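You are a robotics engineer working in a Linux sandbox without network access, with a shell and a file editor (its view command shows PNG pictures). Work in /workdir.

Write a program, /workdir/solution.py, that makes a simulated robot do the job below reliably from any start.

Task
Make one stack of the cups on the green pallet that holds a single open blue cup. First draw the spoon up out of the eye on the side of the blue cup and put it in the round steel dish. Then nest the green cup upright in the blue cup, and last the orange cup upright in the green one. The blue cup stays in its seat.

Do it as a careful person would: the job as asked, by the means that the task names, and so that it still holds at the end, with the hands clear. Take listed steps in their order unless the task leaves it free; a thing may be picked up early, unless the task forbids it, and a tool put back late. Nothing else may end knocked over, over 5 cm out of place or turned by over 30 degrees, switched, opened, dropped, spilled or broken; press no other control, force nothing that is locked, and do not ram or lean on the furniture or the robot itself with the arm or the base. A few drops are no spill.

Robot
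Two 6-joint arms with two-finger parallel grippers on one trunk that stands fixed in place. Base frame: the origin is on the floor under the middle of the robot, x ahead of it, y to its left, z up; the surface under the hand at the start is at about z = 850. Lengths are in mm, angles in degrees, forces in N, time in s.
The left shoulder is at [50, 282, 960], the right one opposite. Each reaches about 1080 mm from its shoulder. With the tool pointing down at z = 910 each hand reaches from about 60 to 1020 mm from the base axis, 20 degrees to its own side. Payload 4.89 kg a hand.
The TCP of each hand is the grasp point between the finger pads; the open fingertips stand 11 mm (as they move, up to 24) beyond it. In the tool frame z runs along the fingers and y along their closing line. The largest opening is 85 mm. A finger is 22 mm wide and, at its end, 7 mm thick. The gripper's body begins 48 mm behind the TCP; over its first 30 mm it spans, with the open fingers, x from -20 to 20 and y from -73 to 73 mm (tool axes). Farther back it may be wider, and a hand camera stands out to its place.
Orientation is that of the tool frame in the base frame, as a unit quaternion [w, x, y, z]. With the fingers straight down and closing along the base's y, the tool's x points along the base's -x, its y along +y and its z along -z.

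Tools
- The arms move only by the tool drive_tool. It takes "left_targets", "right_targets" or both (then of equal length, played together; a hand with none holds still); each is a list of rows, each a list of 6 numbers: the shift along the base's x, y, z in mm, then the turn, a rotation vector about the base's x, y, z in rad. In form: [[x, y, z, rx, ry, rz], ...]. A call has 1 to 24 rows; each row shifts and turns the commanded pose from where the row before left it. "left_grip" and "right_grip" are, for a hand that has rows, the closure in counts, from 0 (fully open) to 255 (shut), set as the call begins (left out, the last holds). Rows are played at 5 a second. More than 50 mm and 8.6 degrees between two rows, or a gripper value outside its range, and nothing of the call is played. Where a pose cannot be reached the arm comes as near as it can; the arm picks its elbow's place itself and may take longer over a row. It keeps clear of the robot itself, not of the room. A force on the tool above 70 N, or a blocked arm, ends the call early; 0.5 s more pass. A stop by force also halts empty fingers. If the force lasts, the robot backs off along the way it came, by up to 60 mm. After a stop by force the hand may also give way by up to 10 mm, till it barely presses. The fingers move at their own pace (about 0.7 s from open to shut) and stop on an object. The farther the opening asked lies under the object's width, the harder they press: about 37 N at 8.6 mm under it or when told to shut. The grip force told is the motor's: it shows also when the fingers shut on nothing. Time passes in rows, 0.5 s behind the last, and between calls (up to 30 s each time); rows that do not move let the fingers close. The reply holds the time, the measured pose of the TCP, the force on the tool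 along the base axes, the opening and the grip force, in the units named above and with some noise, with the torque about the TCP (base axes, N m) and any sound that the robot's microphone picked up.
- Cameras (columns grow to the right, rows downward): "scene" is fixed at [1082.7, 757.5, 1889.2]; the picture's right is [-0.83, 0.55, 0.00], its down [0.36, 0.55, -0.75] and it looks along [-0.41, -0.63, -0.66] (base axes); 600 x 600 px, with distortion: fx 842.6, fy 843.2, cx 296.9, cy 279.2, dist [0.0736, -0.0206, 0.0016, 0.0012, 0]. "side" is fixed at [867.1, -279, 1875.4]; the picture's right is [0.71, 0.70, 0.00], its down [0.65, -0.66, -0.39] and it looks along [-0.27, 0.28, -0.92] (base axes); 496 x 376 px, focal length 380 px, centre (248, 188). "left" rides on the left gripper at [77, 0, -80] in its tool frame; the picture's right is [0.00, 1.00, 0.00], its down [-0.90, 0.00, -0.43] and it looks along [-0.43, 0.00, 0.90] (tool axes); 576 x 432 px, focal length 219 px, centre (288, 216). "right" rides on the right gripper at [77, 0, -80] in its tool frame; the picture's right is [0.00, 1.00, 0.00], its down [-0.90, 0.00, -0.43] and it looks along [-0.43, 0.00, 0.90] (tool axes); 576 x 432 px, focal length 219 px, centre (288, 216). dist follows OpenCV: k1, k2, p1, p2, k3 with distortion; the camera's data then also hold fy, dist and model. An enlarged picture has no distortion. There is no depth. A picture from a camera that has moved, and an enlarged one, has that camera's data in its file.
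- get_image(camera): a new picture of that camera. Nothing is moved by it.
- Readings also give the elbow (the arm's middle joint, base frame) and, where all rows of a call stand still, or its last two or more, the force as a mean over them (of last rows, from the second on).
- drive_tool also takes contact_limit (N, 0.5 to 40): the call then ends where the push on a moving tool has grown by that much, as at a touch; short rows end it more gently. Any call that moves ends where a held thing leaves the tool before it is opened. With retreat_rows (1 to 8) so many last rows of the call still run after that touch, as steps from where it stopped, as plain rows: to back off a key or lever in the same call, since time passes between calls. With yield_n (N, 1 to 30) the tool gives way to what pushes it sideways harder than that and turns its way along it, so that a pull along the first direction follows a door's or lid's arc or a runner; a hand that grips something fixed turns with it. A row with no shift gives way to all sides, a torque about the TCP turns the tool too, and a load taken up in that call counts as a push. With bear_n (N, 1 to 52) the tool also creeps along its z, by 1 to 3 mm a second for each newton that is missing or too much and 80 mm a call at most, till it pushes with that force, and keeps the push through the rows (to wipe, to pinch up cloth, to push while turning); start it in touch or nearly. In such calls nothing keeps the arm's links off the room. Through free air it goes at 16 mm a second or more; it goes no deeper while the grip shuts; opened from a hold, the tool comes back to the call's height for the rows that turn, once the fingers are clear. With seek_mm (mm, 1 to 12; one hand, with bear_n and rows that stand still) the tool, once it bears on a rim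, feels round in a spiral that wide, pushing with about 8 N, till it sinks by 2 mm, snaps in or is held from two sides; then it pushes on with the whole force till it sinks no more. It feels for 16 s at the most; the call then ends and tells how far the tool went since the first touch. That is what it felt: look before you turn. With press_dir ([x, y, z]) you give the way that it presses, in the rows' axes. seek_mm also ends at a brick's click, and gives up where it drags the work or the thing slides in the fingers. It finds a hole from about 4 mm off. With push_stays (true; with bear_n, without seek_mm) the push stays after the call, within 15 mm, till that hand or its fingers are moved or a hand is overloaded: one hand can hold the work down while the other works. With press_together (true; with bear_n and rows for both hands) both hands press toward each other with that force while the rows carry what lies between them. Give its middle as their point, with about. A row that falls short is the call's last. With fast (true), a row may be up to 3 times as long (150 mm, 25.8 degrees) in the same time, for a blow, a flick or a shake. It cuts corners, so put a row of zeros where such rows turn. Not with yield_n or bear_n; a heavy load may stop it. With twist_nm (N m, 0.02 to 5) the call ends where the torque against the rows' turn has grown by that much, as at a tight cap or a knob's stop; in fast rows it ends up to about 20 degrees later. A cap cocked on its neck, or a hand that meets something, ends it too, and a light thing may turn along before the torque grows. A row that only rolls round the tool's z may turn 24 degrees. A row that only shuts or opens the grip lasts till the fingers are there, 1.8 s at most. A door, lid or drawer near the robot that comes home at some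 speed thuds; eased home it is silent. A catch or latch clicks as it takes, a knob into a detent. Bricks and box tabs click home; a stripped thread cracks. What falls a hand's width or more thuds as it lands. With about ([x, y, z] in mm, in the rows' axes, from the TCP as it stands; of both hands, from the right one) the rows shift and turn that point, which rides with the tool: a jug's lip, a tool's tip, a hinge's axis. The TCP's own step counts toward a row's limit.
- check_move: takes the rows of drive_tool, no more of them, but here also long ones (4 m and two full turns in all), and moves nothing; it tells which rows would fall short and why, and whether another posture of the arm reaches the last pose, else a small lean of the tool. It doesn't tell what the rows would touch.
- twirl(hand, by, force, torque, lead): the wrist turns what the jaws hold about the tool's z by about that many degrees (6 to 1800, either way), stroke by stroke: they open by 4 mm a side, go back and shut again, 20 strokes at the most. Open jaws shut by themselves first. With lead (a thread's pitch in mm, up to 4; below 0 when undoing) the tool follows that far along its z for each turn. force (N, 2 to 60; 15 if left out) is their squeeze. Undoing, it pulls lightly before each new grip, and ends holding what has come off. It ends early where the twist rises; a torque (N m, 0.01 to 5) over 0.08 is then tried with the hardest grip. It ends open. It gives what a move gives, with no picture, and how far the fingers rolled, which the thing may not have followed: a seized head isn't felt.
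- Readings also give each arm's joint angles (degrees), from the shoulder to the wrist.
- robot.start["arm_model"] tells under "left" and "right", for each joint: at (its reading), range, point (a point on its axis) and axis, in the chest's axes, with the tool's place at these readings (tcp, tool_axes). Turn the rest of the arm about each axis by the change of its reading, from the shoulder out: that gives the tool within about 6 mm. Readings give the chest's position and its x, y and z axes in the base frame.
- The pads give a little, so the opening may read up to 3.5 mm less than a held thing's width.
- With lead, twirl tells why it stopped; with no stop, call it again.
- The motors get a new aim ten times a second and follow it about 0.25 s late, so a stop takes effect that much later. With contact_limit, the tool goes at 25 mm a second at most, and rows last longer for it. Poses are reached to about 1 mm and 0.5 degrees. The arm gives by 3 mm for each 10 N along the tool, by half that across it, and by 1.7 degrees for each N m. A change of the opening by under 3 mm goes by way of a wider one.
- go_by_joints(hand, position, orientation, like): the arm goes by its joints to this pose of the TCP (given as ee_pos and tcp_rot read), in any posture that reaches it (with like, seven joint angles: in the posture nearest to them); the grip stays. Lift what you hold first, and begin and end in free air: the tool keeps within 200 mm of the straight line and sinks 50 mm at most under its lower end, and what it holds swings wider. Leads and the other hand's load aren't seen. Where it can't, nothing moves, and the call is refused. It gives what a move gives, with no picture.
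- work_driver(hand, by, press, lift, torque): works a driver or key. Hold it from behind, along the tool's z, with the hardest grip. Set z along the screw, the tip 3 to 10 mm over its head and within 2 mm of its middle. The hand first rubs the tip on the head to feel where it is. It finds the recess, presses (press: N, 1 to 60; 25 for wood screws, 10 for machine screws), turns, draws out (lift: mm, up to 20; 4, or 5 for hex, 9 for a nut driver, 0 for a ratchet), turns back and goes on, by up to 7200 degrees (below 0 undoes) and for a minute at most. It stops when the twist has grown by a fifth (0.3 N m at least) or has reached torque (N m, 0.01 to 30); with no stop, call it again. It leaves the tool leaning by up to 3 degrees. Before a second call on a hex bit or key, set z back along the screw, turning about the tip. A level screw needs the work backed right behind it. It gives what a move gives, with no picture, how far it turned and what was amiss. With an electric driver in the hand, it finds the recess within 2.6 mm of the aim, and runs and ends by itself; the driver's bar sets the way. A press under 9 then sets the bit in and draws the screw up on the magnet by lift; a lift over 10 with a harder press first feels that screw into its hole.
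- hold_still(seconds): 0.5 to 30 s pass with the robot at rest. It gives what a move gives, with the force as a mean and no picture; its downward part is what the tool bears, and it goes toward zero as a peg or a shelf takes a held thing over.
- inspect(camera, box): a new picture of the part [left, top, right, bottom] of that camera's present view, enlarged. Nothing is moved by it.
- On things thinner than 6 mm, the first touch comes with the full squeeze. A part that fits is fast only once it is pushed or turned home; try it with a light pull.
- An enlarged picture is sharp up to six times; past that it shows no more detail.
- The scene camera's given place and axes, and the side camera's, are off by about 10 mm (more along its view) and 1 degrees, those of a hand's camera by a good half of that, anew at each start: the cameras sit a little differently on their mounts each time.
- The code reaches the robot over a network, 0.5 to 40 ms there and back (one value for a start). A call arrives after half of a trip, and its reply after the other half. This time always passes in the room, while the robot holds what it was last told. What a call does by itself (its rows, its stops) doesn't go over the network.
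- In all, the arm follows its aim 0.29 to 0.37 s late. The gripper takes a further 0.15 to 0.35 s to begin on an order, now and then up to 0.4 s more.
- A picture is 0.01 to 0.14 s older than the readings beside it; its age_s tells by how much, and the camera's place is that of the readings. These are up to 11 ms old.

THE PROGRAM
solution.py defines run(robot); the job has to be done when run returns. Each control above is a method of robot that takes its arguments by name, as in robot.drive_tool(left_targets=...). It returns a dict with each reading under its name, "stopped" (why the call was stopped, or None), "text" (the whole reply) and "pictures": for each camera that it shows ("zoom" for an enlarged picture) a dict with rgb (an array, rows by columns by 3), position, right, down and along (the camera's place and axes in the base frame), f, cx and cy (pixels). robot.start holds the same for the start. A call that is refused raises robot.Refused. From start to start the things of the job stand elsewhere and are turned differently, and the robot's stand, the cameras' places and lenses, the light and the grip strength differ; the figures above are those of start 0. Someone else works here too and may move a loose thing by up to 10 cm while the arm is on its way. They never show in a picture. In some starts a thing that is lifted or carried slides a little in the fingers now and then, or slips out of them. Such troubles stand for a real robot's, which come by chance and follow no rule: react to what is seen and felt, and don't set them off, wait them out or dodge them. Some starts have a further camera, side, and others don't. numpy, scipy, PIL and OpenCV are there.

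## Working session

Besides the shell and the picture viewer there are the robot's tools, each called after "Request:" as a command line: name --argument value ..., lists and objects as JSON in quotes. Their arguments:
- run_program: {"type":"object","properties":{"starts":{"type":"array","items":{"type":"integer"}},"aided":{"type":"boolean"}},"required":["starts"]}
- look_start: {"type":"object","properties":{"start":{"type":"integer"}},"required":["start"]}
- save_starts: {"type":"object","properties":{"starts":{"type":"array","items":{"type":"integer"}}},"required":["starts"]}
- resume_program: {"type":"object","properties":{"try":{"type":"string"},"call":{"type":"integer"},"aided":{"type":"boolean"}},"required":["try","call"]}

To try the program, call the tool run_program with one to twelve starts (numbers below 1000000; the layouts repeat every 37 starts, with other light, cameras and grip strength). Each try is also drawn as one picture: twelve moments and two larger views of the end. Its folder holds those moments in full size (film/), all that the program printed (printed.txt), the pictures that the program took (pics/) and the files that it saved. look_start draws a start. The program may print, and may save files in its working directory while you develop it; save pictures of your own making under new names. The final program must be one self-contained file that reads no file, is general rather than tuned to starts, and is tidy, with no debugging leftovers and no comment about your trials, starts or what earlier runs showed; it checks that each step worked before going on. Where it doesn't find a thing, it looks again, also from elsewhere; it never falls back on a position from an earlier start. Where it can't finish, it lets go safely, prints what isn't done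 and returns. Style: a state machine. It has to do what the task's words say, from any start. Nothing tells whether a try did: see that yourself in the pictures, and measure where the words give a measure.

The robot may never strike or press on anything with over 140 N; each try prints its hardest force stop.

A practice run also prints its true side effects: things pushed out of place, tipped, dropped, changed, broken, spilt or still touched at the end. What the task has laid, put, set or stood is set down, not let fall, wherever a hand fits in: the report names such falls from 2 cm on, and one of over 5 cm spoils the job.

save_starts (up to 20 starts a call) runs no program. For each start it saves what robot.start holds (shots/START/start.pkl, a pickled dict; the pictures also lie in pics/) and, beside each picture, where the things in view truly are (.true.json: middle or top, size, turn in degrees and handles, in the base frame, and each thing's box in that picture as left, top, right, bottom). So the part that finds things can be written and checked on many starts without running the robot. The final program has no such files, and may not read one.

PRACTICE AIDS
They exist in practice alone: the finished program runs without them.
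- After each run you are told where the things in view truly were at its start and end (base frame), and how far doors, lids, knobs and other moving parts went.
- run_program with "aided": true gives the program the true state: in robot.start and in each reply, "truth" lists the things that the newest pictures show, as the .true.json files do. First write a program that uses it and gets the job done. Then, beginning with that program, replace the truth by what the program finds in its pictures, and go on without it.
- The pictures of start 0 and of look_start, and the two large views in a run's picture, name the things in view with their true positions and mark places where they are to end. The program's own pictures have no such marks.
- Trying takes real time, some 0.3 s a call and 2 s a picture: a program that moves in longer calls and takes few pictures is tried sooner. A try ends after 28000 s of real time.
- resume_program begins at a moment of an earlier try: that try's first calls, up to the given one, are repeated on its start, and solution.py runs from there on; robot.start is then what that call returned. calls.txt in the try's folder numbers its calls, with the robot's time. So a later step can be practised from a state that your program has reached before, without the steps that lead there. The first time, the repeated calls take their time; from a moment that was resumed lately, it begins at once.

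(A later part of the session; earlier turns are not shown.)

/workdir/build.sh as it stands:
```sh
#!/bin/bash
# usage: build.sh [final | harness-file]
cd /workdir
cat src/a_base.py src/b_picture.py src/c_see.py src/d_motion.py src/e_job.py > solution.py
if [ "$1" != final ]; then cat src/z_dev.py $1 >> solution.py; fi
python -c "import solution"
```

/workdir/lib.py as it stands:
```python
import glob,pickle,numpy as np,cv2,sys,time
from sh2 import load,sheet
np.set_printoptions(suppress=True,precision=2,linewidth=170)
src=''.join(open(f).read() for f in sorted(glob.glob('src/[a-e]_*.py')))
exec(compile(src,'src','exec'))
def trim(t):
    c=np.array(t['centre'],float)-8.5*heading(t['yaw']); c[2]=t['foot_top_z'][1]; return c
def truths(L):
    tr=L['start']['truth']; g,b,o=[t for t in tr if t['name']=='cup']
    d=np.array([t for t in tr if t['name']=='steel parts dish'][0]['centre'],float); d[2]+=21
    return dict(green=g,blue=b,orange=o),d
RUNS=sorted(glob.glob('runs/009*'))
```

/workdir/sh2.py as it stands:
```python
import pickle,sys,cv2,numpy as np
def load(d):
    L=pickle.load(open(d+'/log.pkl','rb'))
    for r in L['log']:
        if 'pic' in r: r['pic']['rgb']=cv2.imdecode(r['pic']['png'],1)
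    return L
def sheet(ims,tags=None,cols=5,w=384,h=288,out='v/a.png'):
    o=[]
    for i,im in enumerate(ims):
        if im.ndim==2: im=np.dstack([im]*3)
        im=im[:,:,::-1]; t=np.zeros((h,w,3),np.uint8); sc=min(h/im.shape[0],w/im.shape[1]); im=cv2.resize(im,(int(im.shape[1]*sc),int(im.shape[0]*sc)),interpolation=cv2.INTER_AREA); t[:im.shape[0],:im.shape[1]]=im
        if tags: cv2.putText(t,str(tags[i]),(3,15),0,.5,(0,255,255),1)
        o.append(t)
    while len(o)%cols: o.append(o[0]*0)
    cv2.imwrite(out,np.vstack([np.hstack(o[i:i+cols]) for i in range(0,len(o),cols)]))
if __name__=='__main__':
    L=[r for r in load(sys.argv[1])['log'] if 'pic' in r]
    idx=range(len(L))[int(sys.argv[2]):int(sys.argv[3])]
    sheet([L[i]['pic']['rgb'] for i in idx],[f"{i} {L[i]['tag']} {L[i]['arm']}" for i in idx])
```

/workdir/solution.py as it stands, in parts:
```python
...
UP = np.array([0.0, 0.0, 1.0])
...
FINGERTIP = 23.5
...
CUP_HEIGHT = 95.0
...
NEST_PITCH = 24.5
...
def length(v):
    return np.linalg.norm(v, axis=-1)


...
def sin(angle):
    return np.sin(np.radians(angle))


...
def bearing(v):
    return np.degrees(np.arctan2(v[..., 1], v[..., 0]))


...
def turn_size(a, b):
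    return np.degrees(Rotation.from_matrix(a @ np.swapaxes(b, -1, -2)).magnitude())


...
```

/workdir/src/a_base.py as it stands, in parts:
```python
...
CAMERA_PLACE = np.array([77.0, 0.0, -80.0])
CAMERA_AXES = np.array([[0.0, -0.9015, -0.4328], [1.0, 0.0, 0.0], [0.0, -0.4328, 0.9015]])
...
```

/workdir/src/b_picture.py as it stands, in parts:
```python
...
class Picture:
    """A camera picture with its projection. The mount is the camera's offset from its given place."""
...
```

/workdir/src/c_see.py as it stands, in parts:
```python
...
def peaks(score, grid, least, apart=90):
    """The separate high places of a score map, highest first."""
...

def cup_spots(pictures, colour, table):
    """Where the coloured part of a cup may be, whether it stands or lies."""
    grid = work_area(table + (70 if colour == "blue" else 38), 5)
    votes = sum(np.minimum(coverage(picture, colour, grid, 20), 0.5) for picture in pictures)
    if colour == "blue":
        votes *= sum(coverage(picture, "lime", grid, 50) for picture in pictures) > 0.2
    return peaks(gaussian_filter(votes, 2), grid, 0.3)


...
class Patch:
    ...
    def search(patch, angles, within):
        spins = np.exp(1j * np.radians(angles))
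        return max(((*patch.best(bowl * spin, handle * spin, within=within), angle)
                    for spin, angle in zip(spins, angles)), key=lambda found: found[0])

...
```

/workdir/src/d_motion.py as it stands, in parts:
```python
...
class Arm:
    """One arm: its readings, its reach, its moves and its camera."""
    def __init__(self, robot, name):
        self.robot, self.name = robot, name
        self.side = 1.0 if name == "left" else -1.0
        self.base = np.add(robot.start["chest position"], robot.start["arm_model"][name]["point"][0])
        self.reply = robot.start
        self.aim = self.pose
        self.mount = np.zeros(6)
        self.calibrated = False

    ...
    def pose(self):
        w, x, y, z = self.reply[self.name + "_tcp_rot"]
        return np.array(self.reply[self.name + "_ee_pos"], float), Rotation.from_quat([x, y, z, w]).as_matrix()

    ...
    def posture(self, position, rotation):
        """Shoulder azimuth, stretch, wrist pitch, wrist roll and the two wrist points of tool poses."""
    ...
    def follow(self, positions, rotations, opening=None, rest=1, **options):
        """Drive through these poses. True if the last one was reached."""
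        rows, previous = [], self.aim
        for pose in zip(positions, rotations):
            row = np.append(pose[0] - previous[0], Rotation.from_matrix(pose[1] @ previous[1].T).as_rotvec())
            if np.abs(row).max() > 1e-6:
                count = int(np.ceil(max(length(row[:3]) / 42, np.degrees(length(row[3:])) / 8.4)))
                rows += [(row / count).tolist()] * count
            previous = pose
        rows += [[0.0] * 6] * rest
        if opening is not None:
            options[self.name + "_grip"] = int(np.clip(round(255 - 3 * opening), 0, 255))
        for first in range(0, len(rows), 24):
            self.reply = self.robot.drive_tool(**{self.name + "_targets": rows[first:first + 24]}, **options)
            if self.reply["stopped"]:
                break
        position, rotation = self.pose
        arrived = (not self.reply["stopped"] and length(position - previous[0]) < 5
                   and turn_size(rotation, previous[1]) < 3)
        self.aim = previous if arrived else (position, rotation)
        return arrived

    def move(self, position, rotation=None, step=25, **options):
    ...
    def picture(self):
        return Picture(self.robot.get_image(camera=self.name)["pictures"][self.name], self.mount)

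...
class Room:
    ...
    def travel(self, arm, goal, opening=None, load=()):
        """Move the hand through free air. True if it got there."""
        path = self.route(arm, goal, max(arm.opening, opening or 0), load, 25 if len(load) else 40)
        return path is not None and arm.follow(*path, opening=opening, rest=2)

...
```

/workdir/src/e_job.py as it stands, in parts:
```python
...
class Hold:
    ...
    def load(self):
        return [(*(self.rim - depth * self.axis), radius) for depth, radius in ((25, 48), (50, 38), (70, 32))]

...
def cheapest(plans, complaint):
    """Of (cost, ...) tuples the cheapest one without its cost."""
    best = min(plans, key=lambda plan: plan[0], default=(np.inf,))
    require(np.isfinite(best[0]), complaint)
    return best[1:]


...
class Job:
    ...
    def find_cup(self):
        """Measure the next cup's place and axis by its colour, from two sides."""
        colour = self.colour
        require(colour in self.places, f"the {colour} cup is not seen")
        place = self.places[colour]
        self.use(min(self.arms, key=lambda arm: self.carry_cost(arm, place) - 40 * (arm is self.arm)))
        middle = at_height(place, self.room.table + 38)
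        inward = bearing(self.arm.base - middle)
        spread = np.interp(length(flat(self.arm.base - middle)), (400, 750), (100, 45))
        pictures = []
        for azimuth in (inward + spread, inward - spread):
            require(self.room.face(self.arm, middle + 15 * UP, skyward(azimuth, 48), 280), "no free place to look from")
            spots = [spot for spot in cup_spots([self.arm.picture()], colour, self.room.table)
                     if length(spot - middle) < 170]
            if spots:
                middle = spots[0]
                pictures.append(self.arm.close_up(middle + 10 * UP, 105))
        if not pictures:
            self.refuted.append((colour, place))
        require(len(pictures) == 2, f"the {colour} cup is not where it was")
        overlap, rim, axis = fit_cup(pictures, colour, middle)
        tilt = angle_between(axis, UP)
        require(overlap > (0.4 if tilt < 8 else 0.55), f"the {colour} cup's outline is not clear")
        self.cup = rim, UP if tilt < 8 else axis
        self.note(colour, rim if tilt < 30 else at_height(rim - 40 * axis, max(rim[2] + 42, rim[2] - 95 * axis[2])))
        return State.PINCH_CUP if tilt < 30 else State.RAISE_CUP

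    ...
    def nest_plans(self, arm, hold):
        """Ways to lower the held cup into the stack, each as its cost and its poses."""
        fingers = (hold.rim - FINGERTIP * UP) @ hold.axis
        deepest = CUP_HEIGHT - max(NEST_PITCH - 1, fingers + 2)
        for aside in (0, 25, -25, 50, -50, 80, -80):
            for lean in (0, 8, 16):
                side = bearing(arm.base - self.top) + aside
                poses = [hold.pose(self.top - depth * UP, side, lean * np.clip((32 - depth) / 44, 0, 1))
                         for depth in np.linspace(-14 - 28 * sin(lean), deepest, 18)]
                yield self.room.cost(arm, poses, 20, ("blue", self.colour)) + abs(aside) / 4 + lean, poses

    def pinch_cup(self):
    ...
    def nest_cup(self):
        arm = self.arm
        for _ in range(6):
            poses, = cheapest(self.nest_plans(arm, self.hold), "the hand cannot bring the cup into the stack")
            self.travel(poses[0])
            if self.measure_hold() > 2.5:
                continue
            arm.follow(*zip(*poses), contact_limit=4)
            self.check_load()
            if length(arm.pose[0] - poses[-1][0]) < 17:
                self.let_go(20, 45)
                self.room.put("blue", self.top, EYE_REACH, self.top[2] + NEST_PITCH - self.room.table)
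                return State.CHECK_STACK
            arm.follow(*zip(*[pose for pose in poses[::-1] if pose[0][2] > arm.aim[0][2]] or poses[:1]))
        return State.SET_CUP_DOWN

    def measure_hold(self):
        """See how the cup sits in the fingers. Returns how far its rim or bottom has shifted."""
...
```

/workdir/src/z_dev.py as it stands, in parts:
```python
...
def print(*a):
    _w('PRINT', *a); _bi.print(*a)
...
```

```bash
cd /workdir && python - <<'E'
import re
def sub(path, old, new, count=1):
    s=open(path).read()
    assert s.count(old)>=1, (path, old)
    if count==1: assert s.count(old)==1, (path, old, s.count(old))
    open(path,'w').write(s.replace(old,new))
sub('src/c_see.py','def cup_spots(pictures, colour, table):','def cup_spots(pictures, colour, table, least=0.3):')
sub('src/c_see.py','return peaks(gaussian_filter(votes, 2), grid, 0.3)','return peaks(gaussian_filter(votes, 2), grid, least)')
sub('src/d_motion.py','        self.aim = self.pose\n','')
sub('src/d_motion.py','''        arrived = (not self.reply["stopped"] and length(position - previous[0]) < 5
                   and turn_size(rotation, previous[1]) < 3)
        self.aim = previous if arrived else (position, rotation)
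        return arrived
''','''        return not self.reply["stopped"] and length(position - previous[0]) < 8 and turn_size(rotation, previous[1]) < 4
''')
for p in ('src/d_motion.py','src/e_job.py'):
    s=open(p).read(); open(p,'w').write(re.sub(r'\.aim\b','.pose',s))
sub('src/e_job.py','''            spots = [spot for spot in cup_spots([self.arm.picture()], colour, self.room.table)
                     if length(spot - middle) < 170]
''','''            spots = [spot for spot in cup_spots([self.arm.picture()], colour, self.room.table, 0.06)
                     if length(spot - middle) < 170]
''')
sub('src/e_job.py','''        """Ways to lower the held cup into the stack, each as its cost and its poses."""
        fingers = (hold.rim - FINGERTIP * UP) @ hold.axis
        deepest = CUP_HEIGHT - max(NEST_PITCH - 1, fingers + 2)
        for aside in (0, 25, -25, 50, -50, 80, -80):
            for lean in (0, 8, 16):
                side = bearing(arm.base - self.top) + aside
                poses = [hold.pose(self.top - depth * UP, side, lean * np.clip((32 - depth) / 44, 0, 1))
                         for depth in np.linspace(-14 - 28 * sin(lean), deepest, 18)]
                yield self.room.cost(arm, poses, 20, ("blue", self.colour)) + abs(aside) / 4 + lean, poses
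''','''        """Ways to lower the held cup into the stack, each as its cost, the hand's side and the lean at entry."""
        for aside in (0, 25, -25, 50, -50, 80, -80):
            for lean in (0, 8, 16):
                side = bearing(arm.base - self.top) + aside
                cost = self.room.cost(arm, self.nest_path(hold, side, lean), 20, ("blue", self.colour))
                yield cost + abs(aside) / 4 + lean, side, lean

    def nest_path(self, hold, side, lean):
        """Tool poses that take the held cup from over the stack down to where the fingers near the stack's rim."""
        fingers = (hold.rim - FINGERTIP * UP) @ hold.axis
        deepest = CUP_HEIGHT - max(NEST_PITCH - 1, fingers + 2)
        return [hold.pose(self.top - depth * UP, side, lean * np.clip((32 - depth) / 44, 0, 1))
                for depth in np.linspace(-14 - 28 * sin(lean), deepest, 18)]
''')
sub('src/e_job.py','''            poses, = cheapest(self.nest_plans(arm, self.hold), "the hand cannot bring the cup into the stack")
            self.travel(poses[0])
            if self.measure_hold() > 2.5:
                continue
''','''            side, lean = cheapest(self.nest_plans(arm, self.hold), "the hand cannot bring the cup into the stack")
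            self.travel(self.nest_path(self.hold, side, lean)[0])
            if self.measure_hold() > 5:
                continue
            poses = self.nest_path(self.hold, side, lean)
''')
E
./build.sh && grep -n "def pose\|\.pose(" solution.py | head
```

```text
488:    def pose(self):
700:    def pose(self, bottom, side, lean=0.0):
1145:        return [hold.pose(self.top - depth * UP, side, lean * np.clip((32 - depth) / 44, 0, 1))
1225:                pose = hold.pose(at_height(spots[index], self.room.table), side)
```

Request:
run_program --starts '[0,1,2,3,4,5]' --aided true

```text
start 0: the program ran to its end; ended at 201 s after 103 calls; force stops 0; side effects: none; picture: runs/011_start0/film.png
truly, at the start (base frame, mm): coffee spoon middle [858.0, 43.0, 942.0], turned -24.0 degrees; steel parts dish middle [657.0, -259.0, 871.0], turned 36.0 degrees; cup middle [764.0, -48.0, 898.0], turned -177.0 degrees; cup middle [866.0, 82.0, 925.0], turned -100.0 degrees; cup middle [502.0, 243.0, 898.0], turned -79.0 degrees; puzzle tray middle [670.0, 420.0, 856.0], turned -88.0 degrees
truly, at the end (base frame, mm): coffee spoon middle [660.0, -263.0, 867.0], turned 91.0 degrees; steel parts dish middle [657.0, -259.0, 871.0], turned 36.0 degrees; cup middle [858.0, 89.0, 949.0], turned -148.0 degrees; cup middle [863.0, 85.0, 925.0], turned -103.0 degrees; cup middle [867.0, 85.0, 972.0], turned -80.0 degrees
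Done: the spoon is in the dish and the cups are stacked.

start 1: the program ran to its end; ended at 194 s after 104 calls; force stops 0; side effects: none; picture: runs/011_start1/film.png
truly, at the start (base frame, mm): coffee spoon middle [844.0, -140.0, 942.0], turned -24.0 degrees; steel parts dish middle [845.0, -337.0, 871.0], turned -13.0 degrees; cup middle [497.0, -266.0, 898.0], turned 24.0 degrees; cup middle [852.0, -101.0, 925.0], turned -100.0 degrees; cup middle [598.0, 174.0, 898.0], turned -150.0 degrees
truly, at the end (base frame, mm): coffee spoon middle [845.0, -337.0, 867.0], turned 104.0 degrees; steel parts dish middle [845.0, -337.0, 871.0], turned -13.0 degrees; cup middle [859.0, -90.0, 949.0], turned 33.0 degrees; cup middle [851.0, -103.0, 925.0], turned -102.0 degrees; cup middle [851.0, -103.0, 972.0], turned -101.0 degrees
truly, parts that move: lid stopper turns from 0 (shut) to 80 (open) degrees: 0 at the start, 0 to 0 on the way, 0 at the end
The green cup is not as it was seen: looking again.
Done: the spoon is in the dish and the cups are stacked.

start 2: the program ran to its end; ended at 188 s after 101 calls; force stops 0; side effects: none; picture: runs/011_start2/film.png
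truly, at the start (base frame, mm): coffee spoon middle [894.0, -115.0, 942.0], turned -24.0 degrees; steel parts dish middle [603.0, -447.0, 871.0], turned 171.0 degrees; cup middle [483.0, -157.0, 898.0], turned 172.0 degrees; cup middle [902.0, -76.0, 925.0], turned -100.0 degrees; cup middle [444.0, -6.0, 898.0], turned -116.0 degrees
truly, at the end (base frame, mm): coffee spoon middle [608.0, -449.0, 867.0], turned 72.0 degrees; steel parts dish middle [603.0, -447.0, 871.0], turned 171.0 degrees; cup middle [897.0, -62.0, 949.0], turned 148.0 degrees; cup middle [903.0, -74.0, 925.0], turned -100.0 degrees; cup middle [903.0, -74.0, 972.0], turned -101.0 degrees
The green cup is not as it was seen: looking again.
Done: the spoon is in the dish and the cups are stacked.

start 3: the program ran to its end; ended at 205 s after 116 calls; force stops 0; side effects: none; picture: runs/011_start3/film.png
truly, at the start (base frame, mm): coffee spoon middle [679.0, -7.0, 942.0], turned -24.0 degrees; steel parts dish middle [446.0, -271.0, 871.0], turned -67.0 degrees; cup middle [362.0, 17.0, 898.0], turned -21.0 degrees; cup middle [687.0, 32.0, 925.0], turned -100.0 degrees; cup middle [412.0, 367.0, 898.0], turned 112.0 degrees; puzzle tray middle [570.0, 370.0, 856.0], turned -88.0 degrees
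truly, at the end (base frame, mm): coffee spoon middle [448.0, -272.0, 867.0], turned 93.0 degrees; steel parts dish middle [446.0, -271.0, 871.0], turned -67.0 degrees; cup middle [696.0, 40.0, 950.0], turned -22.0 degrees; cup middle [686.0, 35.0, 925.0], turned -103.0 degrees; cup middle [685.0, 51.0, 974.0], turned 112.0 degrees; lid stopper middle [478.0, 685.0, 872.0], turned to 0.0 degrees (shut 0.0, open 80.0); cup lid middle [469.0, 704.0, 860.0], turned 110.0 degrees
truly, parts that move: lid stopper turns from 0 (shut) to 80 (open) degrees: 0 at the start, 0 to 0 on the way, 0 at the end
FIND_CUP: no free place to look from
Done: the spoon is in the dish and the cups are stacked.

start 4: the program ran to its end; ended at 233 s after 117 calls; force stops 0; side effects: none; picture: runs/011_start4/film.png
truly, at the start (base frame, mm): coffee spoon middle [794.0, 31.0, 942.0], turned -24.0 degrees; steel parts dish middle [460.0, -295.0, 871.0], turned -53.0 degrees; cup middle [455.0, -20.0, 898.0], turned 75.0 degrees; cup middle [802.0, 70.0, 925.0], turned -100.0 degrees; cup middle [495.0, 180.0, 898.0], turned 146.0 degrees; puzzle tray middle [570.0, 470.0, 856.0], turned -88.0 degrees
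truly, at the end (base frame, mm): coffee spoon middle [456.0, -318.0, 879.0], turned 78.0 degrees; steel parts dish middle [460.0, -295.0, 871.0], turned -53.0 degrees; cup middle [807.0, 88.0, 950.0], turned 64.0 degrees; cup middle [801.0, 72.0, 925.0], turned -105.0 degrees; cup middle [802.0, 89.0, 976.0], turned 99.0 degrees; cup pallet middle [600.0, -605.0, 875.0], turned -90.0 degrees
LAY_SPOON: the spoon has slipped out of the fingers
Done: the spoon is in the dish and the cups are stacked.

start 5: the program ran to its end; ended at 277 s after 145 calls; force stops 0; side effects: none; picture: runs/011_start5/film.png
truly, at the start (base frame, mm): coffee spoon middle [844.0, -58.0, 942.0], turned -24.0 degrees; steel parts dish middle [707.0, -340.0, 871.0], turned 59.0 degrees; cup middle [479.0, -256.0, 898.0], turned 92.0 degrees; cup middle [852.0, -19.0, 925.0], turned -100.0 degrees; cup middle [471.0, 2.0, 898.0], turned -154.0 degrees
truly, at the end (base frame, mm): coffee spoon middle [703.0, -340.0, 867.0], turned 73.0 degrees; steel parts dish middle [707.0, -340.0, 871.0], turned 59.0 degrees; cup middle [851.0, -2.0, 951.0], turned 88.0 degrees; cup middle [849.0, -18.0, 925.0], turned -104.0 degrees; cup middle [844.0, -7.0, 974.0], turned 155.0 degrees
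The green cup is not as it was seen: looking again.
NEST_CUP: the load has slipped out of the fingers
Done: the spoon is in the dish and the cups are stacked.
```

```bash
cd /workdir && grep -n -B12 -A22 "PRINT LAY_SPOON" runs/011_start4/dbg.txt | cut -c1-220 | grep -v "cup_spots\|ring_spots\|note (" ; grep -n "spoon_in\|find_lying" runs/011_start4/dbg.txt | cut -c1-200; cat runs/011_start4/printed.txt
```

```text
51-[56.6]     go right [787.0, -5.0, 1018.0] n 18 err [0.1, 1.0, -2.9] post [686.0, 15.0, -63.0] w 43.3 0.0  
52-[59.3]     go right [792.0, 21.0, 981.0] n 10 err [0.2, -0.9, 1.6] post [689.0, 16.0, -62.0] w 43.3 0.0  
53-[61.6]     go right [792.0, 20.0, 982.0] n 2 err [-0.1, -0.3, -0.3] post [689.0, 16.0, -62.0] w 29.0 17.7  
54-[65.6]     go right [789.0, 3.0, 1071.0] n 17 err [-0.6, 0.7, -0.5] post [709.0, 15.0, -63.0] w 29.0 17.2  
55-[65.6] STATE lay_spoon
56-[71.0]     go right [461.0, -260.0, 982.0] n 20 err [0.7, -0.9, 0.8] post [447.0, -10.0, -70.0] w 29.0 17.1  
57-[71.0]       truth 14 [('cof', [462.0, -294.0, 952.0], 91.0, 152), ('ste', [460.0, -295.0, 871.0], -53.0, 0), ('cup', [455.0, -20.0, 898.0], 75.0, 0), ('cup', [802.0, 71.0, 925.0], -101.0, 0), ('cup', [495.0, 180.0, 8
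58-[71.0]    find_dish (pic14,[460.7, -296.1, 892.0]) -> [460.7, -297.6, 892.0]
59-[73.1]     go right [461.0, -260.0, 889.0] n 20 err [0.6, -1.0, 64.4] post [431.0, -10.0, -70.0] w 25.7 0.2 stopped in row 8 (right hand): the held thing left the tool; the commanded pose is now the 
60-[74.5]     go right [461.0, -260.0, 982.0] n 4 err [0.6, -0.1, 0.1] post [447.0, -10.0, -70.0] w 25.7 0.0  
61-[78.4]     go right [497.0, -296.0, 982.0] n 14 err [-0.7, -0.0, -0.3] post [538.0, -28.0, -1.0] w 25.7 0.0  
62:[78.4] PRINT LAY_SPOON: the spoon has slipped out of the fingers
63-[78.4] STATE recover
64-[83.1]     go right [496.0, -296.0, 874.0] n 23 err [-0.8, -0.3, 15.9] post [496.0, -28.0, -1.0] w 25.7 0.0 stopped in row 21 (right hand): the force on the tool changed by as much as was asked; the 
65-[85.0]     go right [495.0, -296.0, 890.0] n 2 err [-0.1, -0.1, 0.0] post [496.0, -28.0, -1.0] w 45.3 0.0  
66-[87.1]     go right [518.0, -296.0, 934.0] n 7 err [0.1, -0.1, 1.0] post [536.0, -28.0, -1.0] w 45.3 0.1  
67-[88.6] STATE survey
68-[91.5]     go right [437.0, -235.0, 1248.0] n 11 err [2.2, 2.7, -0.1] post [533.0, 20.0, 33.0] w 85.0 0.1  
69-[95.2]     go right [462.0, -368.0, 1273.0] n 15 err [-1.9, -1.2, -1.8] post [569.0, -10.0, -107.0] w 85.0 0.0  
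70-[99.1]     go right [340.0, -560.0, 1240.0] n 16 err [0.6, -2.4, 1.7] post [556.0, -0.0, -52.0] w 85.0 0.1  
71-[102.0]     go left [437.0, 235.0, 1248.0] n 11 err [-2.7, 1.2, 1.5] post [533.0, 20.0, -33.0] w 85.2 0.1  
72-[105.7]     go left [462.0, 368.0, 1273.0] n 15 err [2.0, -1.7, -0.3] post [572.0, -10.0, 106.0] w 85.2 0.0  
81-[105.7] STATE find_spoon
82-[110.5]     go left [340.0, 560.0, 1240.0] n 16 err [0.3, 0.7, -0.4] post [552.0, 0.0, 52.0] w 85.2 0.2  
83-[113.6]     go right [495.0, -242.0, 1079.0] n 12 err [0.9, 1.0, -1.6] post [533.0, -6.0, -50.0] w 85.0 0.0  
84-[113.6]       truth 21 [('cof', [456.0, -318.0, 879.0], 78.0, 11), ('ste', [460.0, -295.0, 871.0], -53.0, 0), ('cup', [455.0, -20.0, 898.0], 75.0, 0), ('cup', [802.0, 71.0, 925.0], -101.0, 0), ('cup', [495.0, 180.0, 8
87:[113.6]    find_lying_spoon (pic21,[460.7, -297.6, 867.0]) -> (0.69,[455.1, -320.0, 867.0],78)
LAY_SPOON: the spoon has slipped out of the fingers
Done: the spoon is in the dish and the cups are stacked.
```

View /workdir/runs/011_start4/film.png

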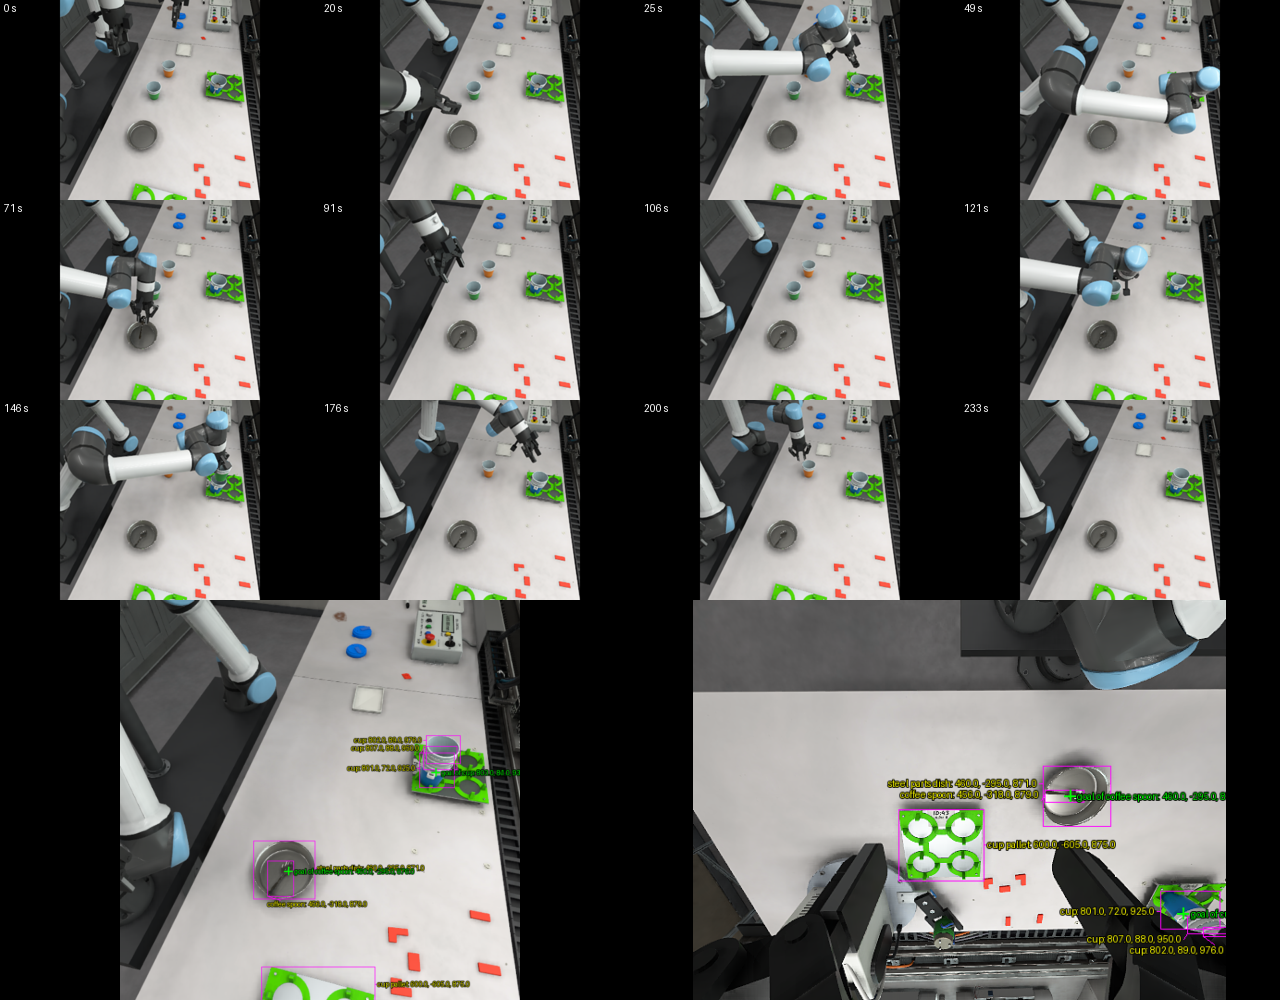

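```bash
cd /workdir && n=$(grep -n "STATE find_cup" runs/011_start5/dbg.txt | head -1 | cut -d: -f1); sed -n "$n,\$p" runs/011_start5/dbg.txt | grep -v "ring_spots\|note (" | sed -E "s/\('cof[^)]*\), //; s/\('ste[^)]*\), //; s/,arr\([0-9]+, 2\)max[0-9.]+//; s/\.0([],])/\1/g" | cut -c1-190 | head -120
```

```text
[85] STATE find_cup
[89.1]     go right [575, -328, 1073] n 13 err [0.2, 1.8, -1.8] post [502, -2, -95] w 85.1 0.0  
[89.1]    cup_spots ((pic17),green) -> ([490, -290, 888.7])
[89.1]       truth 18 [('cup', [479, -256, 898], 92, 0), ('cup', [852, -17, 925], -102, 0), ('cup', [471, 2, 898], -154, 0)]
[94.3]     go right [397, -155, 1014] n 21 err [-1.6, 1, 0.2] post [453, -18, -106] w 85.1 0.0  
[94.3]    cup_spots ((pic19),green) -> ([465, -235, 888.7])
[94.3]       truth 20 [('cup', [479, -256, 898], 92, 0), ('cup', [852, -17, 925], -102, 0), ('cup', [471, 2, 898], -154, 0)]
[94.3]    fit_cup ((pic18,pic20),green) -> (0.63,[488.1, -254.8, 943.3],[0.08, 0.13, 0.99])
[94.3] STATE pinch_cup
[98.2]     go right [466, -187, 1045] n 10 err [-0.7, -0.9, -1.4] post [505, -6, -98] w 85.1 0.0  
[98.2]       truth 21 [('cup', [479, -256, 898], 92, 0), ('cup', [852, -17, 925], -102, 0), ('cup', [471, 2, 898], -154, 0)]
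[98.2]    find_mouth (pic21,[488.1, -254.8, 943.3]) -> (1.00,[479.8, -262.5, 944],[0.08, 0.13, 0.99])
[98.2]    eye_fit (pic21,[479.8, -262.5, 944]) -> arr(180,)max0.75
[100.3]     go right [442, -275, 1015] n 5 err [0.5, 1, 2.1] post [407, 2, -113] w 26.4 0.1  
[100.3]       truth 22 [('cup', [479, -256, 898], 92, 0), ('cup', [852, -17, 925], -102, 0), ('cup', [471, 2, 898], -154, 0)]
[100.3]    find_mouth (pic22,[479.8, -262.5, 944]) -> (0.59,[479.9, -262.4, 950.6],[0.08, 0.13, 0.99])
[100.3] PRINT The green cup is not as it was seen: looking again.
[100.3] STATE find_cup
[103.7]     go right [568, -322, 1084] n 10 err [0.9, -1.9, -2.6] post [481, -2, -110] w 85.2 0.1  
[103.7]    cup_spots ((pic23),green) -> ([495, -290, 888.7])
[103.7]       truth 24 [('cup', [479, -256, 898], 92, 0), ('cup', [852, -17, 925], -102, 0), ('cup', [471, 2, 898], -154, 0)]
[108.7]     go right [399, -157, 1014] n 20 err [1.9, 2.8, -1] post [448, -16, -106] w 85.2 0.1  
[108.7]    cup_spots ((pic25),green) -> ([465, -235, 888.7])
[108.7]       truth 26 [('cup', [479, -256, 898], 92, 0), ('cup', [852, -17, 925], -102, 0), ('cup', [471, 2, 898], -154, 0)]
[108.7]    fit_cup ((pic24,pic26),green) -> (0.65,[478.1, -263.8, 945],[-0.02, -0.03, 1])
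[108.7] STATE pinch_cup
[113.1]     go right [447, -210, 1053] n 12 err [-1.1, -0.7, 1.2] post [457, 3, -104] w 85.2 0.1  
[113.1]       truth 27 [('cup', [479, -256, 898], 92, 0), ('cup', [852, -17, 925], -102, 0), ('cup', [471, 2, 898], -154, 0)]
[113.1]    find_mouth (pic27,[478.1, -263.8, 945]) -> (1.00,[479.5, -263.2, 946.6],[0, 0, 1])
[113.1]    eye_fit (pic27,[479.5, -263.2, 946.6]) -> arr(180,)max0.63
[115.2]     go right [436, -285, 1011] n 5 err [-3.7, 2.5, -2.4] post [365, 7, -119] w 25.9 0.0  
[115.2]       truth 28 [('cup', [479, -256, 898], 92, 0), ('cup', [852, -17, 925], -102, 0), ('cup', [471, 2, 898], -154, 0)]
[115.2]    find_mouth (pic28,[479.5, -263.2, 946.6]) -> (0.92,[479.4, -263.3, 946.2],[0, 0, 1])
[116.3]     go right [432, -283, 1009] n 2 err [0.1, 0, 0] post [365, 7, -119] w 25.9 0.1  
[116.3]       truth 29 [('cup', [479, -256, 898], 92, 0), ('cup', [852, -17, 925], -102, 0), ('cup', [471, 2, 898], -154, 0)]
[116.3]    find_mouth (pic29,[479.5, -263.2, 946.6]) -> (0.92,[479.4, -263.3, 946.2],[0, 0, 1])
[117.4]     go right [432, -283, 1009] n 2 err [-0.1, 0.1, 0] post [365, 7, -119] w 25.9 0.0  
[121.1]     go right [445, -281, 942] n 15 err [3, -2.5, 1] post [328, 7, -119] w 25.5 0.0  
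[123.2]     go right [448, -283, 943] n 2 err [0.1, 0, -0.2] post [328, 7, -119] w 5.1 19.9  
[124.8]     go right [448, -283, 968] n 5 err [-0.2, -0.1, 1.1] post [345, 7, -119] w 5.1 19.2  
[124.8] STATE nest_cup
[130.4]     go right [810, -33, 1077] n 21 err [1.4, 0.2, 1.3] post [743, 16, -96] w 5.1 19.8  
[130.4]       truth 30 [('cup', [852, -5, 1040], 85, 8), ('cup', [852, -17, 925], -102, 0), ('cup', [471, 2, 898], -154, 0)]
[130.4]    find_mouth (pic30,[843.3, -14.4, 1086.7]) -> (0.69,[845.5, -17.2, 1087.8],[-0.11, -0.08, 0.99])
[130.4]    find_mouth (pic30,[843.3, -14.4, 1086.7]) -> (0.64,[843.9, -19.5, 1090.4],[-0.09, -0.05, 0.99])
[130.4]    find_mouth (pic30,[843.3, -14.4, 1086.7]) -> (0.68,[847.6, -14.1, 1084.8],[-0.12, -0.11, 0.99])
[130.4]    measure_hold () -> 3.78
[135.5]     go right [821, -27, 999] n 18 err [-1.1, -0.1, -0.6] post [754, 9, -101] w 5.1 19.0  
[137.4]     go right [820, -28, 998] n 2 err [0, 0.1, 0] post [754, 9, -101] w 20.2 0.0  
[139.4]     go right [813, -30, 1042] n 6 err [0.9, -0.3, 0.2] post [764, 9, -101] w 20.2 0.0  
[139.4] STATE check_stack
[141.2]     go right [782, 24, 1093] n 5 err [-2, 0.3, 1.4] post [728, 23, -96] w 85.2 0.1  
[141.2]       truth 31 [('cup', [853, -1, 951], 90, 0), ('cup', [852, -17, 925], -102, 0), ('cup', [471, 2, 898], -154, 0)]
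[141.2]    find_mouth (pic31,[853.6, -8.6, 973.4]) -> (0.99,[853.3, -8.2, 999.3],[-0, 0, 1])
[141.2] STATE find_cup
[145.2]     go right [514, -57, 1085] n 10 err [3, 0.1, 0.4] post [568, -8, -101] w 85.2 0.0  
[145.2]    cup_spots ((pic32),orange) -> ([495, -20, 888.7])
[145.2]       truth 33 [('cup', [853, -1, 951], 90, 0), ('cup', [852, -17, 925], -102, 0), ('cup', [471, 2, 898], -154, 0)]
[149]     go right [360, 91, 1016] n 14 err [-1.5, -1.2, -1.2] post [608, -11, -19] w 85.2 0.1  
[149]    cup_spots ((pic34),orange) -> ([450, 15, 888.7])
[149]       truth 35 [('cup', [853, -1, 951], 90, 0), ('cup', [852, -17, 925], -102, 0), ('cup', [471, 2, 898], -154, 0)]
[149]    fit_cup ((pic33,pic35),orange) -> (0.84,[479.4, 5.2, 946.4],[-0.03, -0.02, 1])
[149] STATE pinch_cup
[153.3]     go right [510, 59, 1054] n 7 err [1.7, -0.2, -2.3] post [681, -9, -23] w 85.2 0.1  
[153.3]       truth 36 [('cup', [853, -1, 951], 90, 0), ('cup', [852, -17, 925], -102, 0), ('cup', [471, 2, 898], -154, 0)]
[153.3]    find_mouth (pic36,[479.4, 5.2, 946.4]) -> (1.00,[479.8, 6.8, 946.5],[0, 0, 1])
[153.3]    eye_fit (pic36,[479.8, 6.8, 946.5]) -> arr(180,)max0.54
[155.3]     go right [437, 30, 1011] n 5 err [-1.9, -0.1, -0.1] post [547, 3, -21] w 26.0 0.1  
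[155.3]       truth 37 [('cup', [853, -1, 951], 90, 0), ('cup', [852, -17, 925], -102, 0), ('cup', [471, 2, 898], -154, 0)]
[155.3]    find_mouth (pic37,[479.8, 6.8, 946.5]) -> (0.94,[479.6, 6.5, 946.3],[0, 0, 1])
[156.5]     go right [435, 30, 1011] n 2 err [0.1, 0, -0.1] post [547, 3, -21] w 26.0 0.0  
[156.5]       truth 38 [('cup', [853, -1, 951], 90, 0), ('cup', [852, -17, 925], -102, 0), ('cup', [471, 2, 898], -154, 0)]
[156.5]    find_mouth (pic38,[479.8, 6.8, 946.5]) -> (0.94,[479.5, 6.5, 946.2],[0, 0, 1])
[157.7]     go right [436, 30, 1011] n 2 err [0, 0.1, 0] post [547, 3, -21] w 26.0 0.1  
[161.6]     go right [446, 25, 942] n 16 err [-0.5, -0.5, 0.9] post [516, 3, -22] w 26.0 0.2  
[163.6]     go right [445, 25, 943] n 2 err [0.1, 0, 0] post [516, 3, -22] w 4.7 19.3  
[165.1]     go right [445, 25, 968] n 5 err [-0.7, 2.5, 0] post [528, 3, -21] w 4.7 19.4  
[165.1] STATE nest_cup
[168.2]     go right [808, -32, 1101] n 18 err [-155.4, 27.4, -55.8] post [641, 12, -68] w 0.2 16.7 stopped in row 12 (right hand): the held thing left the tool; the commanded pose is now th
[168.2] PRINT NEST_CUP: the load has slipped out of the fingers
[168.2] STATE recover
[169.8] STATE survey
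[174.5]     go right [437, -235, 1248] n 20 err [-3.7, -1.1, -0.8] post [528, 20, 33] w 85.3 0.0  
[178.4]     go right [462, -368, 1273] n 15 err [3.3, 0.2, -1.1] post [572, -10, -106] w 85.3 0.1  
[182.5]     go right [340, -560, 1240] n 16 err [-2.6, 0.5, 1.4] post [553, 0, -52] w 85.3 0.0  
[185.4]     go left [437, 235, 1248] n 11 err [0.2, 0.7, 1.8] post [533, 20, -33] w 85.2 0.0  
[189.2]     go left [462, 368, 1273] n 15 err [-1.5, -2.5, -1.3] post [570, -10, 107] w 85.2 0.0  
[189.2]    cup_spots ((pic39,pic40,pic41,pic42,pic43,pic44),orange) -> ([520, 30, 888.7])
[189.2] STATE check_stack
[194.4]     go left [340, 560, 1240] n 16 err [2.2, 1.7, -0.7] post [553, 0, 52] w 85.2 0.1  
[199.6]     go right [782, 24, 1117] n 21 err [-0.8, -2.2, 0.2] post [736, 23, -96] w 85.3 0.1  
[199.6]       truth 45 [('cup', [853, -1, 951], 90, 0), ('cup', [852, -17, 925], -102, 0), ('cup', [493, 24, 880], -117, 82)]
[199.6]    find_mouth (pic45,[853.3, -8.2, 973.4]) -> (0.98,[853.2, -8.2, 999.4],[0, 0, 1])
[199.6] STATE find_cup
[203.3]     go right [539, -47, 1085] n 10 err [-1.4, 3, -2.3] post [563, -2, -97] w 85.3 0.1  
[203.3]    cup_spots ((pic46),orange) -> ([500, 30, 888.7])
[203.3]       truth 47 [('cup', [853, -1, 951], 90, 0), ('cup', [852, -17, 925], -102, 0), ('cup', [493, 24, 880], -117, 82)]
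[206.7]     go right [346, 122, 1010] n 12 err [4.1, 1.3, 1.4] post [638, -14, -29] w 85.3 0.0  
[206.7]    cup_spots ((pic48),orange) -> ([530, 15, 888.7])
[206.7]       truth 49 [('cup', [853, -1, 951], 90, 0), ('cup', [852, -17, 925], -102, 0), ('cup', [493, 24, 880], -117, 82)]
[206.7]    fit_cup ((pic47,pic49),orange) -> (0.93,[452.7, 47.9, 892.9],[-0.91, 0.36, 0.18])
[206.7] STATE raise_cup
[213]     go right [490, 33, 957] n 21 err [1.8, -4.8, -0.6] post [538, 6, 59] w 85.3 0.1  
[216.7]     go right [504, 27, 888] n 15 err [-0.1, 0.3, -0] post [520, 7, 58] w 85.3 0.0  
[218.7]     go right [504, 28, 888] n 2 err [0, 0.1, 0.1] post [520, 7, 58] w 67.9 22.2  
[220.2]     go right [504, 28, 913] n 5 err [-1.1, 0.4, 0.3] post [528, 7, 58] w 67.9 21.8  
[220.2] STATE set_cup_down
[225.4]     go right [631, -5, 925] n 19 err [-0.1, -0.5, -1.3] post [532, -9, 80] w 66.6 21.9  
[228]     go right [631, -5, 878] n 11 err [-0.2, 0.1, 10.1] post [528, -9, 80] w 66.6 21.6 stopped in row 10 (right hand): the force on the tool changed by as much as was asked; the 
[230.1]     go right [631, -5, 888] n 2 err [0, 0, 0.3] post [528, -10, 79] w 85.4 0.1  
[232.6]     go right [642, -69, 916] n 9 err [-0.2, 1.2, 0.9] post [534, -22, 66] w 85.4 0.0  
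[232.6] STATE find_cup
[235.3]     go right [641, -170, 1004] n 6 err [2.6, -2, -0.6] post [525, -12, 61] w 85.4 0.0  
[235.3]    cup_spots ((pic50),orange) -> ([630, -25, 888.7])
[235.3]       truth 51 [('cup', [853, -1, 951], 90, 0), ('cup', [852, -17, 925], -102, 0), ('cup', [623, 6, 898], 157, 0)]
[239.8]     go right [546, -22, 1083] n 18 err [-1.3, 1.2, -0.1] post [527, 24, 64] w 85.4 0.0  
[239.8]    cup_spots ((pic52),orange) -> ([600, 0, 888.7])
[239.8]       truth 53 [('cup', [853, -1, 951], 90, 0), ('cup', [852, -17, 925], -102, 0), ('cup', [623, 6, 898], 157, 0)]
[239.8]    fit_cup ((pic51,pic53),orange) -> (0.78,[630, 1.9, 946.2],[-0.02, -0.03, 1])
[239.8] STATE pinch_cup
```

```bash
cd /workdir && grep -B12 -A1 "PRINT FIND_CUP" runs/011_start3/dbg.txt | cut -c1-200; ls runs/011_start3; tail -3 runs/011_start3/calls.txt | cut -c1-200
```

```text
[116.5] STATE find_cup
[120.0]     go right [410.0, 259.0, 1072.0] n 10 err [0.4, -0.4, 2.0] post [615.0, 22.0, -103.0] w 85.3 0.0  
[120.0]    cup_spots ((pic26),orange) -> ([430.0, 335.0, 888.2])
[120.0]       truth 27 [('cof', [448.0, -272.0, 867.0], 93.0, 174), ('ste', [446.0, -271.0, 871.0], -67.0, 0), ('cup', [698.0, 40.0, 951.0], -20.0, 0), ('cup', [689.0, 35.0, 925.0], -101.0, 0), ('cup'
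[123.7]     go right [339.0, 334.0, 1079.0] n 16 err [6.2, -3.0, -1.8] post [681.0, 24.0, 4.0] w 85.3 0.1  
[124.5]     go right [273.0, 352.0, 1039.0] n 9 err [71.7, -22.4, 37.6] post [679.0, 24.0, 4.0] w 85.3 0.1  
[125.4]     go right [348.0, 321.0, 1083.0] n 7 err [-3.4, 8.4, -6.1] post [679.0, 24.0, 4.0] w 85.3 0.0  
[126.2]     go right [286.0, 358.0, 1052.0] n 7 err [59.0, -28.2, 25.1] post [679.0, 24.0, 4.0] w 85.3 0.0  
[127.0]     go right [355.0, 307.0, 1084.0] n 10 err [-10.4, 22.9, -7.4] post [679.0, 24.0, 4.0] w 85.3 0.1  
[127.9]     go right [300.0, 359.0, 1064.0] n 5 err [44.9, -29.4, 12.8] post [679.0, 24.0, 4.0] w 85.3 0.0  
[128.7]     go right [334.0, 346.0, 1076.0] n 4 err [11.5, -16.2, 1.3] post [679.0, 24.0, 4.0] w 85.3 0.1  
[129.6]     go right [345.0, 336.0, 1082.0] n 4 err [0.1, -6.6, -5.0] post [679.0, 24.0, 4.0] w 85.3 0.1  
[129.6] PRINT FIND_CUP: no free place to look from
[129.6] STATE recover
calls.txt
dbg.txt
film
film.png
log.pkl
pics
printed.txt
solution.py
114 200.5 s drive_tool
115 200.5 s inspect
116 205.2 s drive_tool
```

```bash
cd /workdir && cat > errs.py <<'E'
import re,glob,sys,numpy as np
np.set_printoptions(precision=2,suppress=True)
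for pat,diff in (('runs/010*',1),('runs/011*',0)):
  for d in sorted(glob.glob(pat)):
    seq=[]
    for l in open(d+'/dbg.txt'):
        m=re.search(r'go right .* n (\d+) err (\[[^\]]*\])',l)
        if m:
            e=np.array(eval(m[2])); ok='stopped' not in l and np.abs(e).max()<7
            if int(m[1])>2 or diff==0 and np.abs(e).max()>0.6: seq.append(e if ok else np.full(3,np.nan))
    a=np.array(seq)
    if diff: a=np.diff(a,axis=0)
    v=np.nanmean(a**2,0)
    print(d,len(a),'rms',v**.5,'ac1',np.nanmean(a[1:]*a[:-1],0)/v,'ac2',np.nanmean(a[2:]*a[:-2],0)/v)
E
python errs.py; grep -h "stopped" runs/011_start3/dbg.txt | head -3 | cut -c1-300; head -c 1500 runs/011_start3/calls.txt
```

```text
runs/010_start1 119 rms [1.08 1.31 1.31] ac1 [-0.45 -0.46 -0.4 ] ac2 [-0.05  0.   -0.05]
runs/010_start2 109 rms [1.38 1.46 1.44] ac1 [-0.24 -0.4  -0.37] ac2 [-0.08  0.06 -0.09]
runs/011_start0 20 rms [0.81 1.72 1.11] ac1 [-0.12 -0.69 -0.1 ] ac2 [-0.32  0.24 -0.13]
runs/011_start1 48 rms [0.82 1.11 0.75] ac1 [-0.45 -0.43 -0.3 ] ac2 [ 0.13 -0.27 -0.17]
runs/011_start2 46 rms [1.13 0.91 1.04] ac1 [-0.33 -0.32 -0.52] ac2 [-0.17 -0.04  0.09]
runs/011_start3 56 rms [1.76 1.79 1.3 ] ac1 [-0.38 -0.38 -0.37] ac2 [0.17 0.09 0.3 ]
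runs/011_start4 36 rms [0.95 0.95 1.1 ] ac1 [-0.44 -0.27 -0.37] ac2 [-0.05 -0.28 -0.15]
runs/011_start5 64 rms [1.78 1.33 1.43] ac1 [-0.44 -0.41 -0.32] ac2 [ 0.06 -0.13 -0.08]
[70.5]     go right [448.0, -234.0, 889.0] n 20 err [-1.0, -1.4, 1.3] post [406.0, -11.0, -66.0] w 28.0 8.3 stopped in row 20 (right hand): the force on the tool changed by as much as was asked; the 
[110.9]     go right [659.0, 20.0, 998.0] n 18 err [0.4, -0.1, 3.8] post [651.0, 9.0, -100.0] w 4.4 21.2 stopped in row 19 (right hand): the force on the tool changed by as much as was asked; the 
1 3.0 s drive_tool
2 5.3 s drive_tool
3 5.3 s get_image
4 9.0 s drive_tool
5 9.0 s get_image
6 12.9 s drive_tool
7 15.7 s drive_tool
8 15.7 s get_image
9 19.4 s drive_tool
10 19.4 s get_image
11 19.5 s get_image
12 19.6 s get_image
13 23.9 s drive_tool
14 23.9 s inspect
15 27.9 s drive_tool
16 28.0 s inspect
17 32.1 s drive_tool
18 32.2 s inspect
19 36.6 s drive_tool
20 36.6 s inspect
21 39.5 s drive_tool
22 39.6 s inspect
23 41.3 s drive_tool
24 41.3 s inspect
25 45.5 s drive_tool
26 45.6 s inspect
27 48.4 s drive_tool
28 48.4 s inspect
29 52.7 s drive_tool
30 55.6 s drive_tool
31 57.4 s drive_tool
32 61.4 s drive_tool
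33 65.7 s drive_tool
34 65.7 s inspect
35 70.5 s drive_tool
36 72.3 s drive_tool
37 74.5 s drive_tool
38 76.5 s drive_tool
39 76.5 s inspect
40 79.9 s drive_tool
41 80.0 s inspect
42 83.0 s drive_tool
43 83.0 s get_image
44 83.1 s inspect
45 85.5 s drive_tool
46 85.5 s get_image
47 85.6 s inspect
48 88.4 s drive_tool
49 88.4 s inspect
50 92.2 s drive_tool
51 92.2 s inspect
52 93.2 s drive_tool
53 93.2 s inspect
54 94.2 s drive_tool
55 97.8 s drive_tool
56 99.7 s drive_tool
57 101.1 s drive_tool
58 105.8 s drive_tool
59 105.8 s inspect
60 110.9 s drive_tool
61 112.7 s drive_tool
62 114.5 s drive_tool
63 116.5 s drive_tool
64 116.5 s inspect
65 120.0 s drive_tool
66 120.0 s get_image
67 120.1 s inspect
68 123.7 s drive_tool
69 124.5 s drive_tool
70 125.4 s drive_tool
71 126.2 s drive_tool
72 127.0 s drive_tool
73 127.9 s drive_tool
74 128.7 s drive_tool
75 129.6
```

```bash
cd /workdir && cat > t1.py <<'E'
from lib import *
class R: pass
for run in sorted(glob.glob('runs/011*')):
    L=load(run); r=R(); r.start=L['start']
    out=[]
    for i,e in enumerate(L['log']):
        if e['arm'] in('left','right'):
            a=Arm(r,e['arm']); p=Picture(e['pic']); Rt=p.given_axes@CAMERA_AXES.T; pos=p.given_position-Rt@CAMERA_PLACE
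            out.append((round(float(-a.side*a.posture(pos,Rt)[0])),i,e['arm'][0]))
    print(run,sorted(out)[-5:],sorted(out)[:2],a.base)
L=load('runs/011_start3'); print(L['start']['arm_model']['right'])
E
python t1.py
```

```text
runs/011_start0 [(30, 26, 'l'), (46, 22, 'l'), (46, 23, 'l'), (47, 32, 'l'), (47, 33, 'l')] [(-36, 1, 'l'), (-36, 3, 'r')] [ 59.9 419.9 960. ]
runs/011_start1 [(44, 37, 'r'), (44, 38, 'r'), (44, 39, 'r'), (60, 35, 'r'), (60, 36, 'r')] [(-36, 1, 'l'), (-36, 3, 'r')] [  60.1 -420.   960.1]
runs/011_start2 [(54, 20, 'r'), (58, 34, 'r'), (58, 35, 'r'), (60, 25, 'r'), (60, 26, 'r')] [(-36, 1, 'l'), (-36, 3, 'r')] [  60.  -420.1  959.9]
runs/011_start3 [(59, 40, 'r'), (63, 19, 'r'), (63, 20, 'r'), (65, 36, 'r'), (65, 37, 'r')] [(-36, 1, 'l'), (-36, 3, 'r')] [  59.9 -420.1  960. ]
runs/011_start4 [(33, 27, 'r'), (53, 37, 'l'), (53, 38, 'l'), (54, 25, 'r'), (54, 26, 'r')] [(-36, 1, 'l'), (-36, 16, 'r')] [ 60.  420.  960.1]
runs/011_start5 [(44, 26, 'r'), (56, 34, 'r'), (56, 35, 'r'), (60, 48, 'r'), (60, 49, 'r')] [(-36, 1, 'l'), (-36, 3, 'r')] [  59.9 -420.   960. ]
{'at': [15.55, -6.73, 0.0, 83.87, 77.24, 90.01, 15.54], 'range': [[-170.0, 170.0], [-95.0, 112.0], [0.0, 0.0], [2.0, 164.0], [-66.0, 273.0], [-170.0, 170.0], [-175.0, 175.0]], 'point': [[60.0, -420.0, 0.0], [23.0, -287.1, 0.0], [23.0, -287.1, 0.0], [10.1, -426.6, 422.1], [378.3, -324.2, 509.3], [344.3, -201.8, 509.3], [440.8, -175.0, 409.5]], 'axis': [[0.0, 0.0, 1.0], [-0.268, 0.9634, 0.0], [0.0, 0.0, 0.0], [-0.268, 0.9634, 0.0], [0.268, -0.9634, 0.0], [-0.9634, -0.268, -0.0018], [0.0018, 0.0002, -1.0]], 'slides': [False, False, False, False, False, False, False], 'tcp': [441.0, -175.0, 267.4], 'tool_axes': [[-1.0, -0.0002, -0.0018], [-0.0002, 1.0, 0.0002], [0.0018, 0.0002, -1.0]]}
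```

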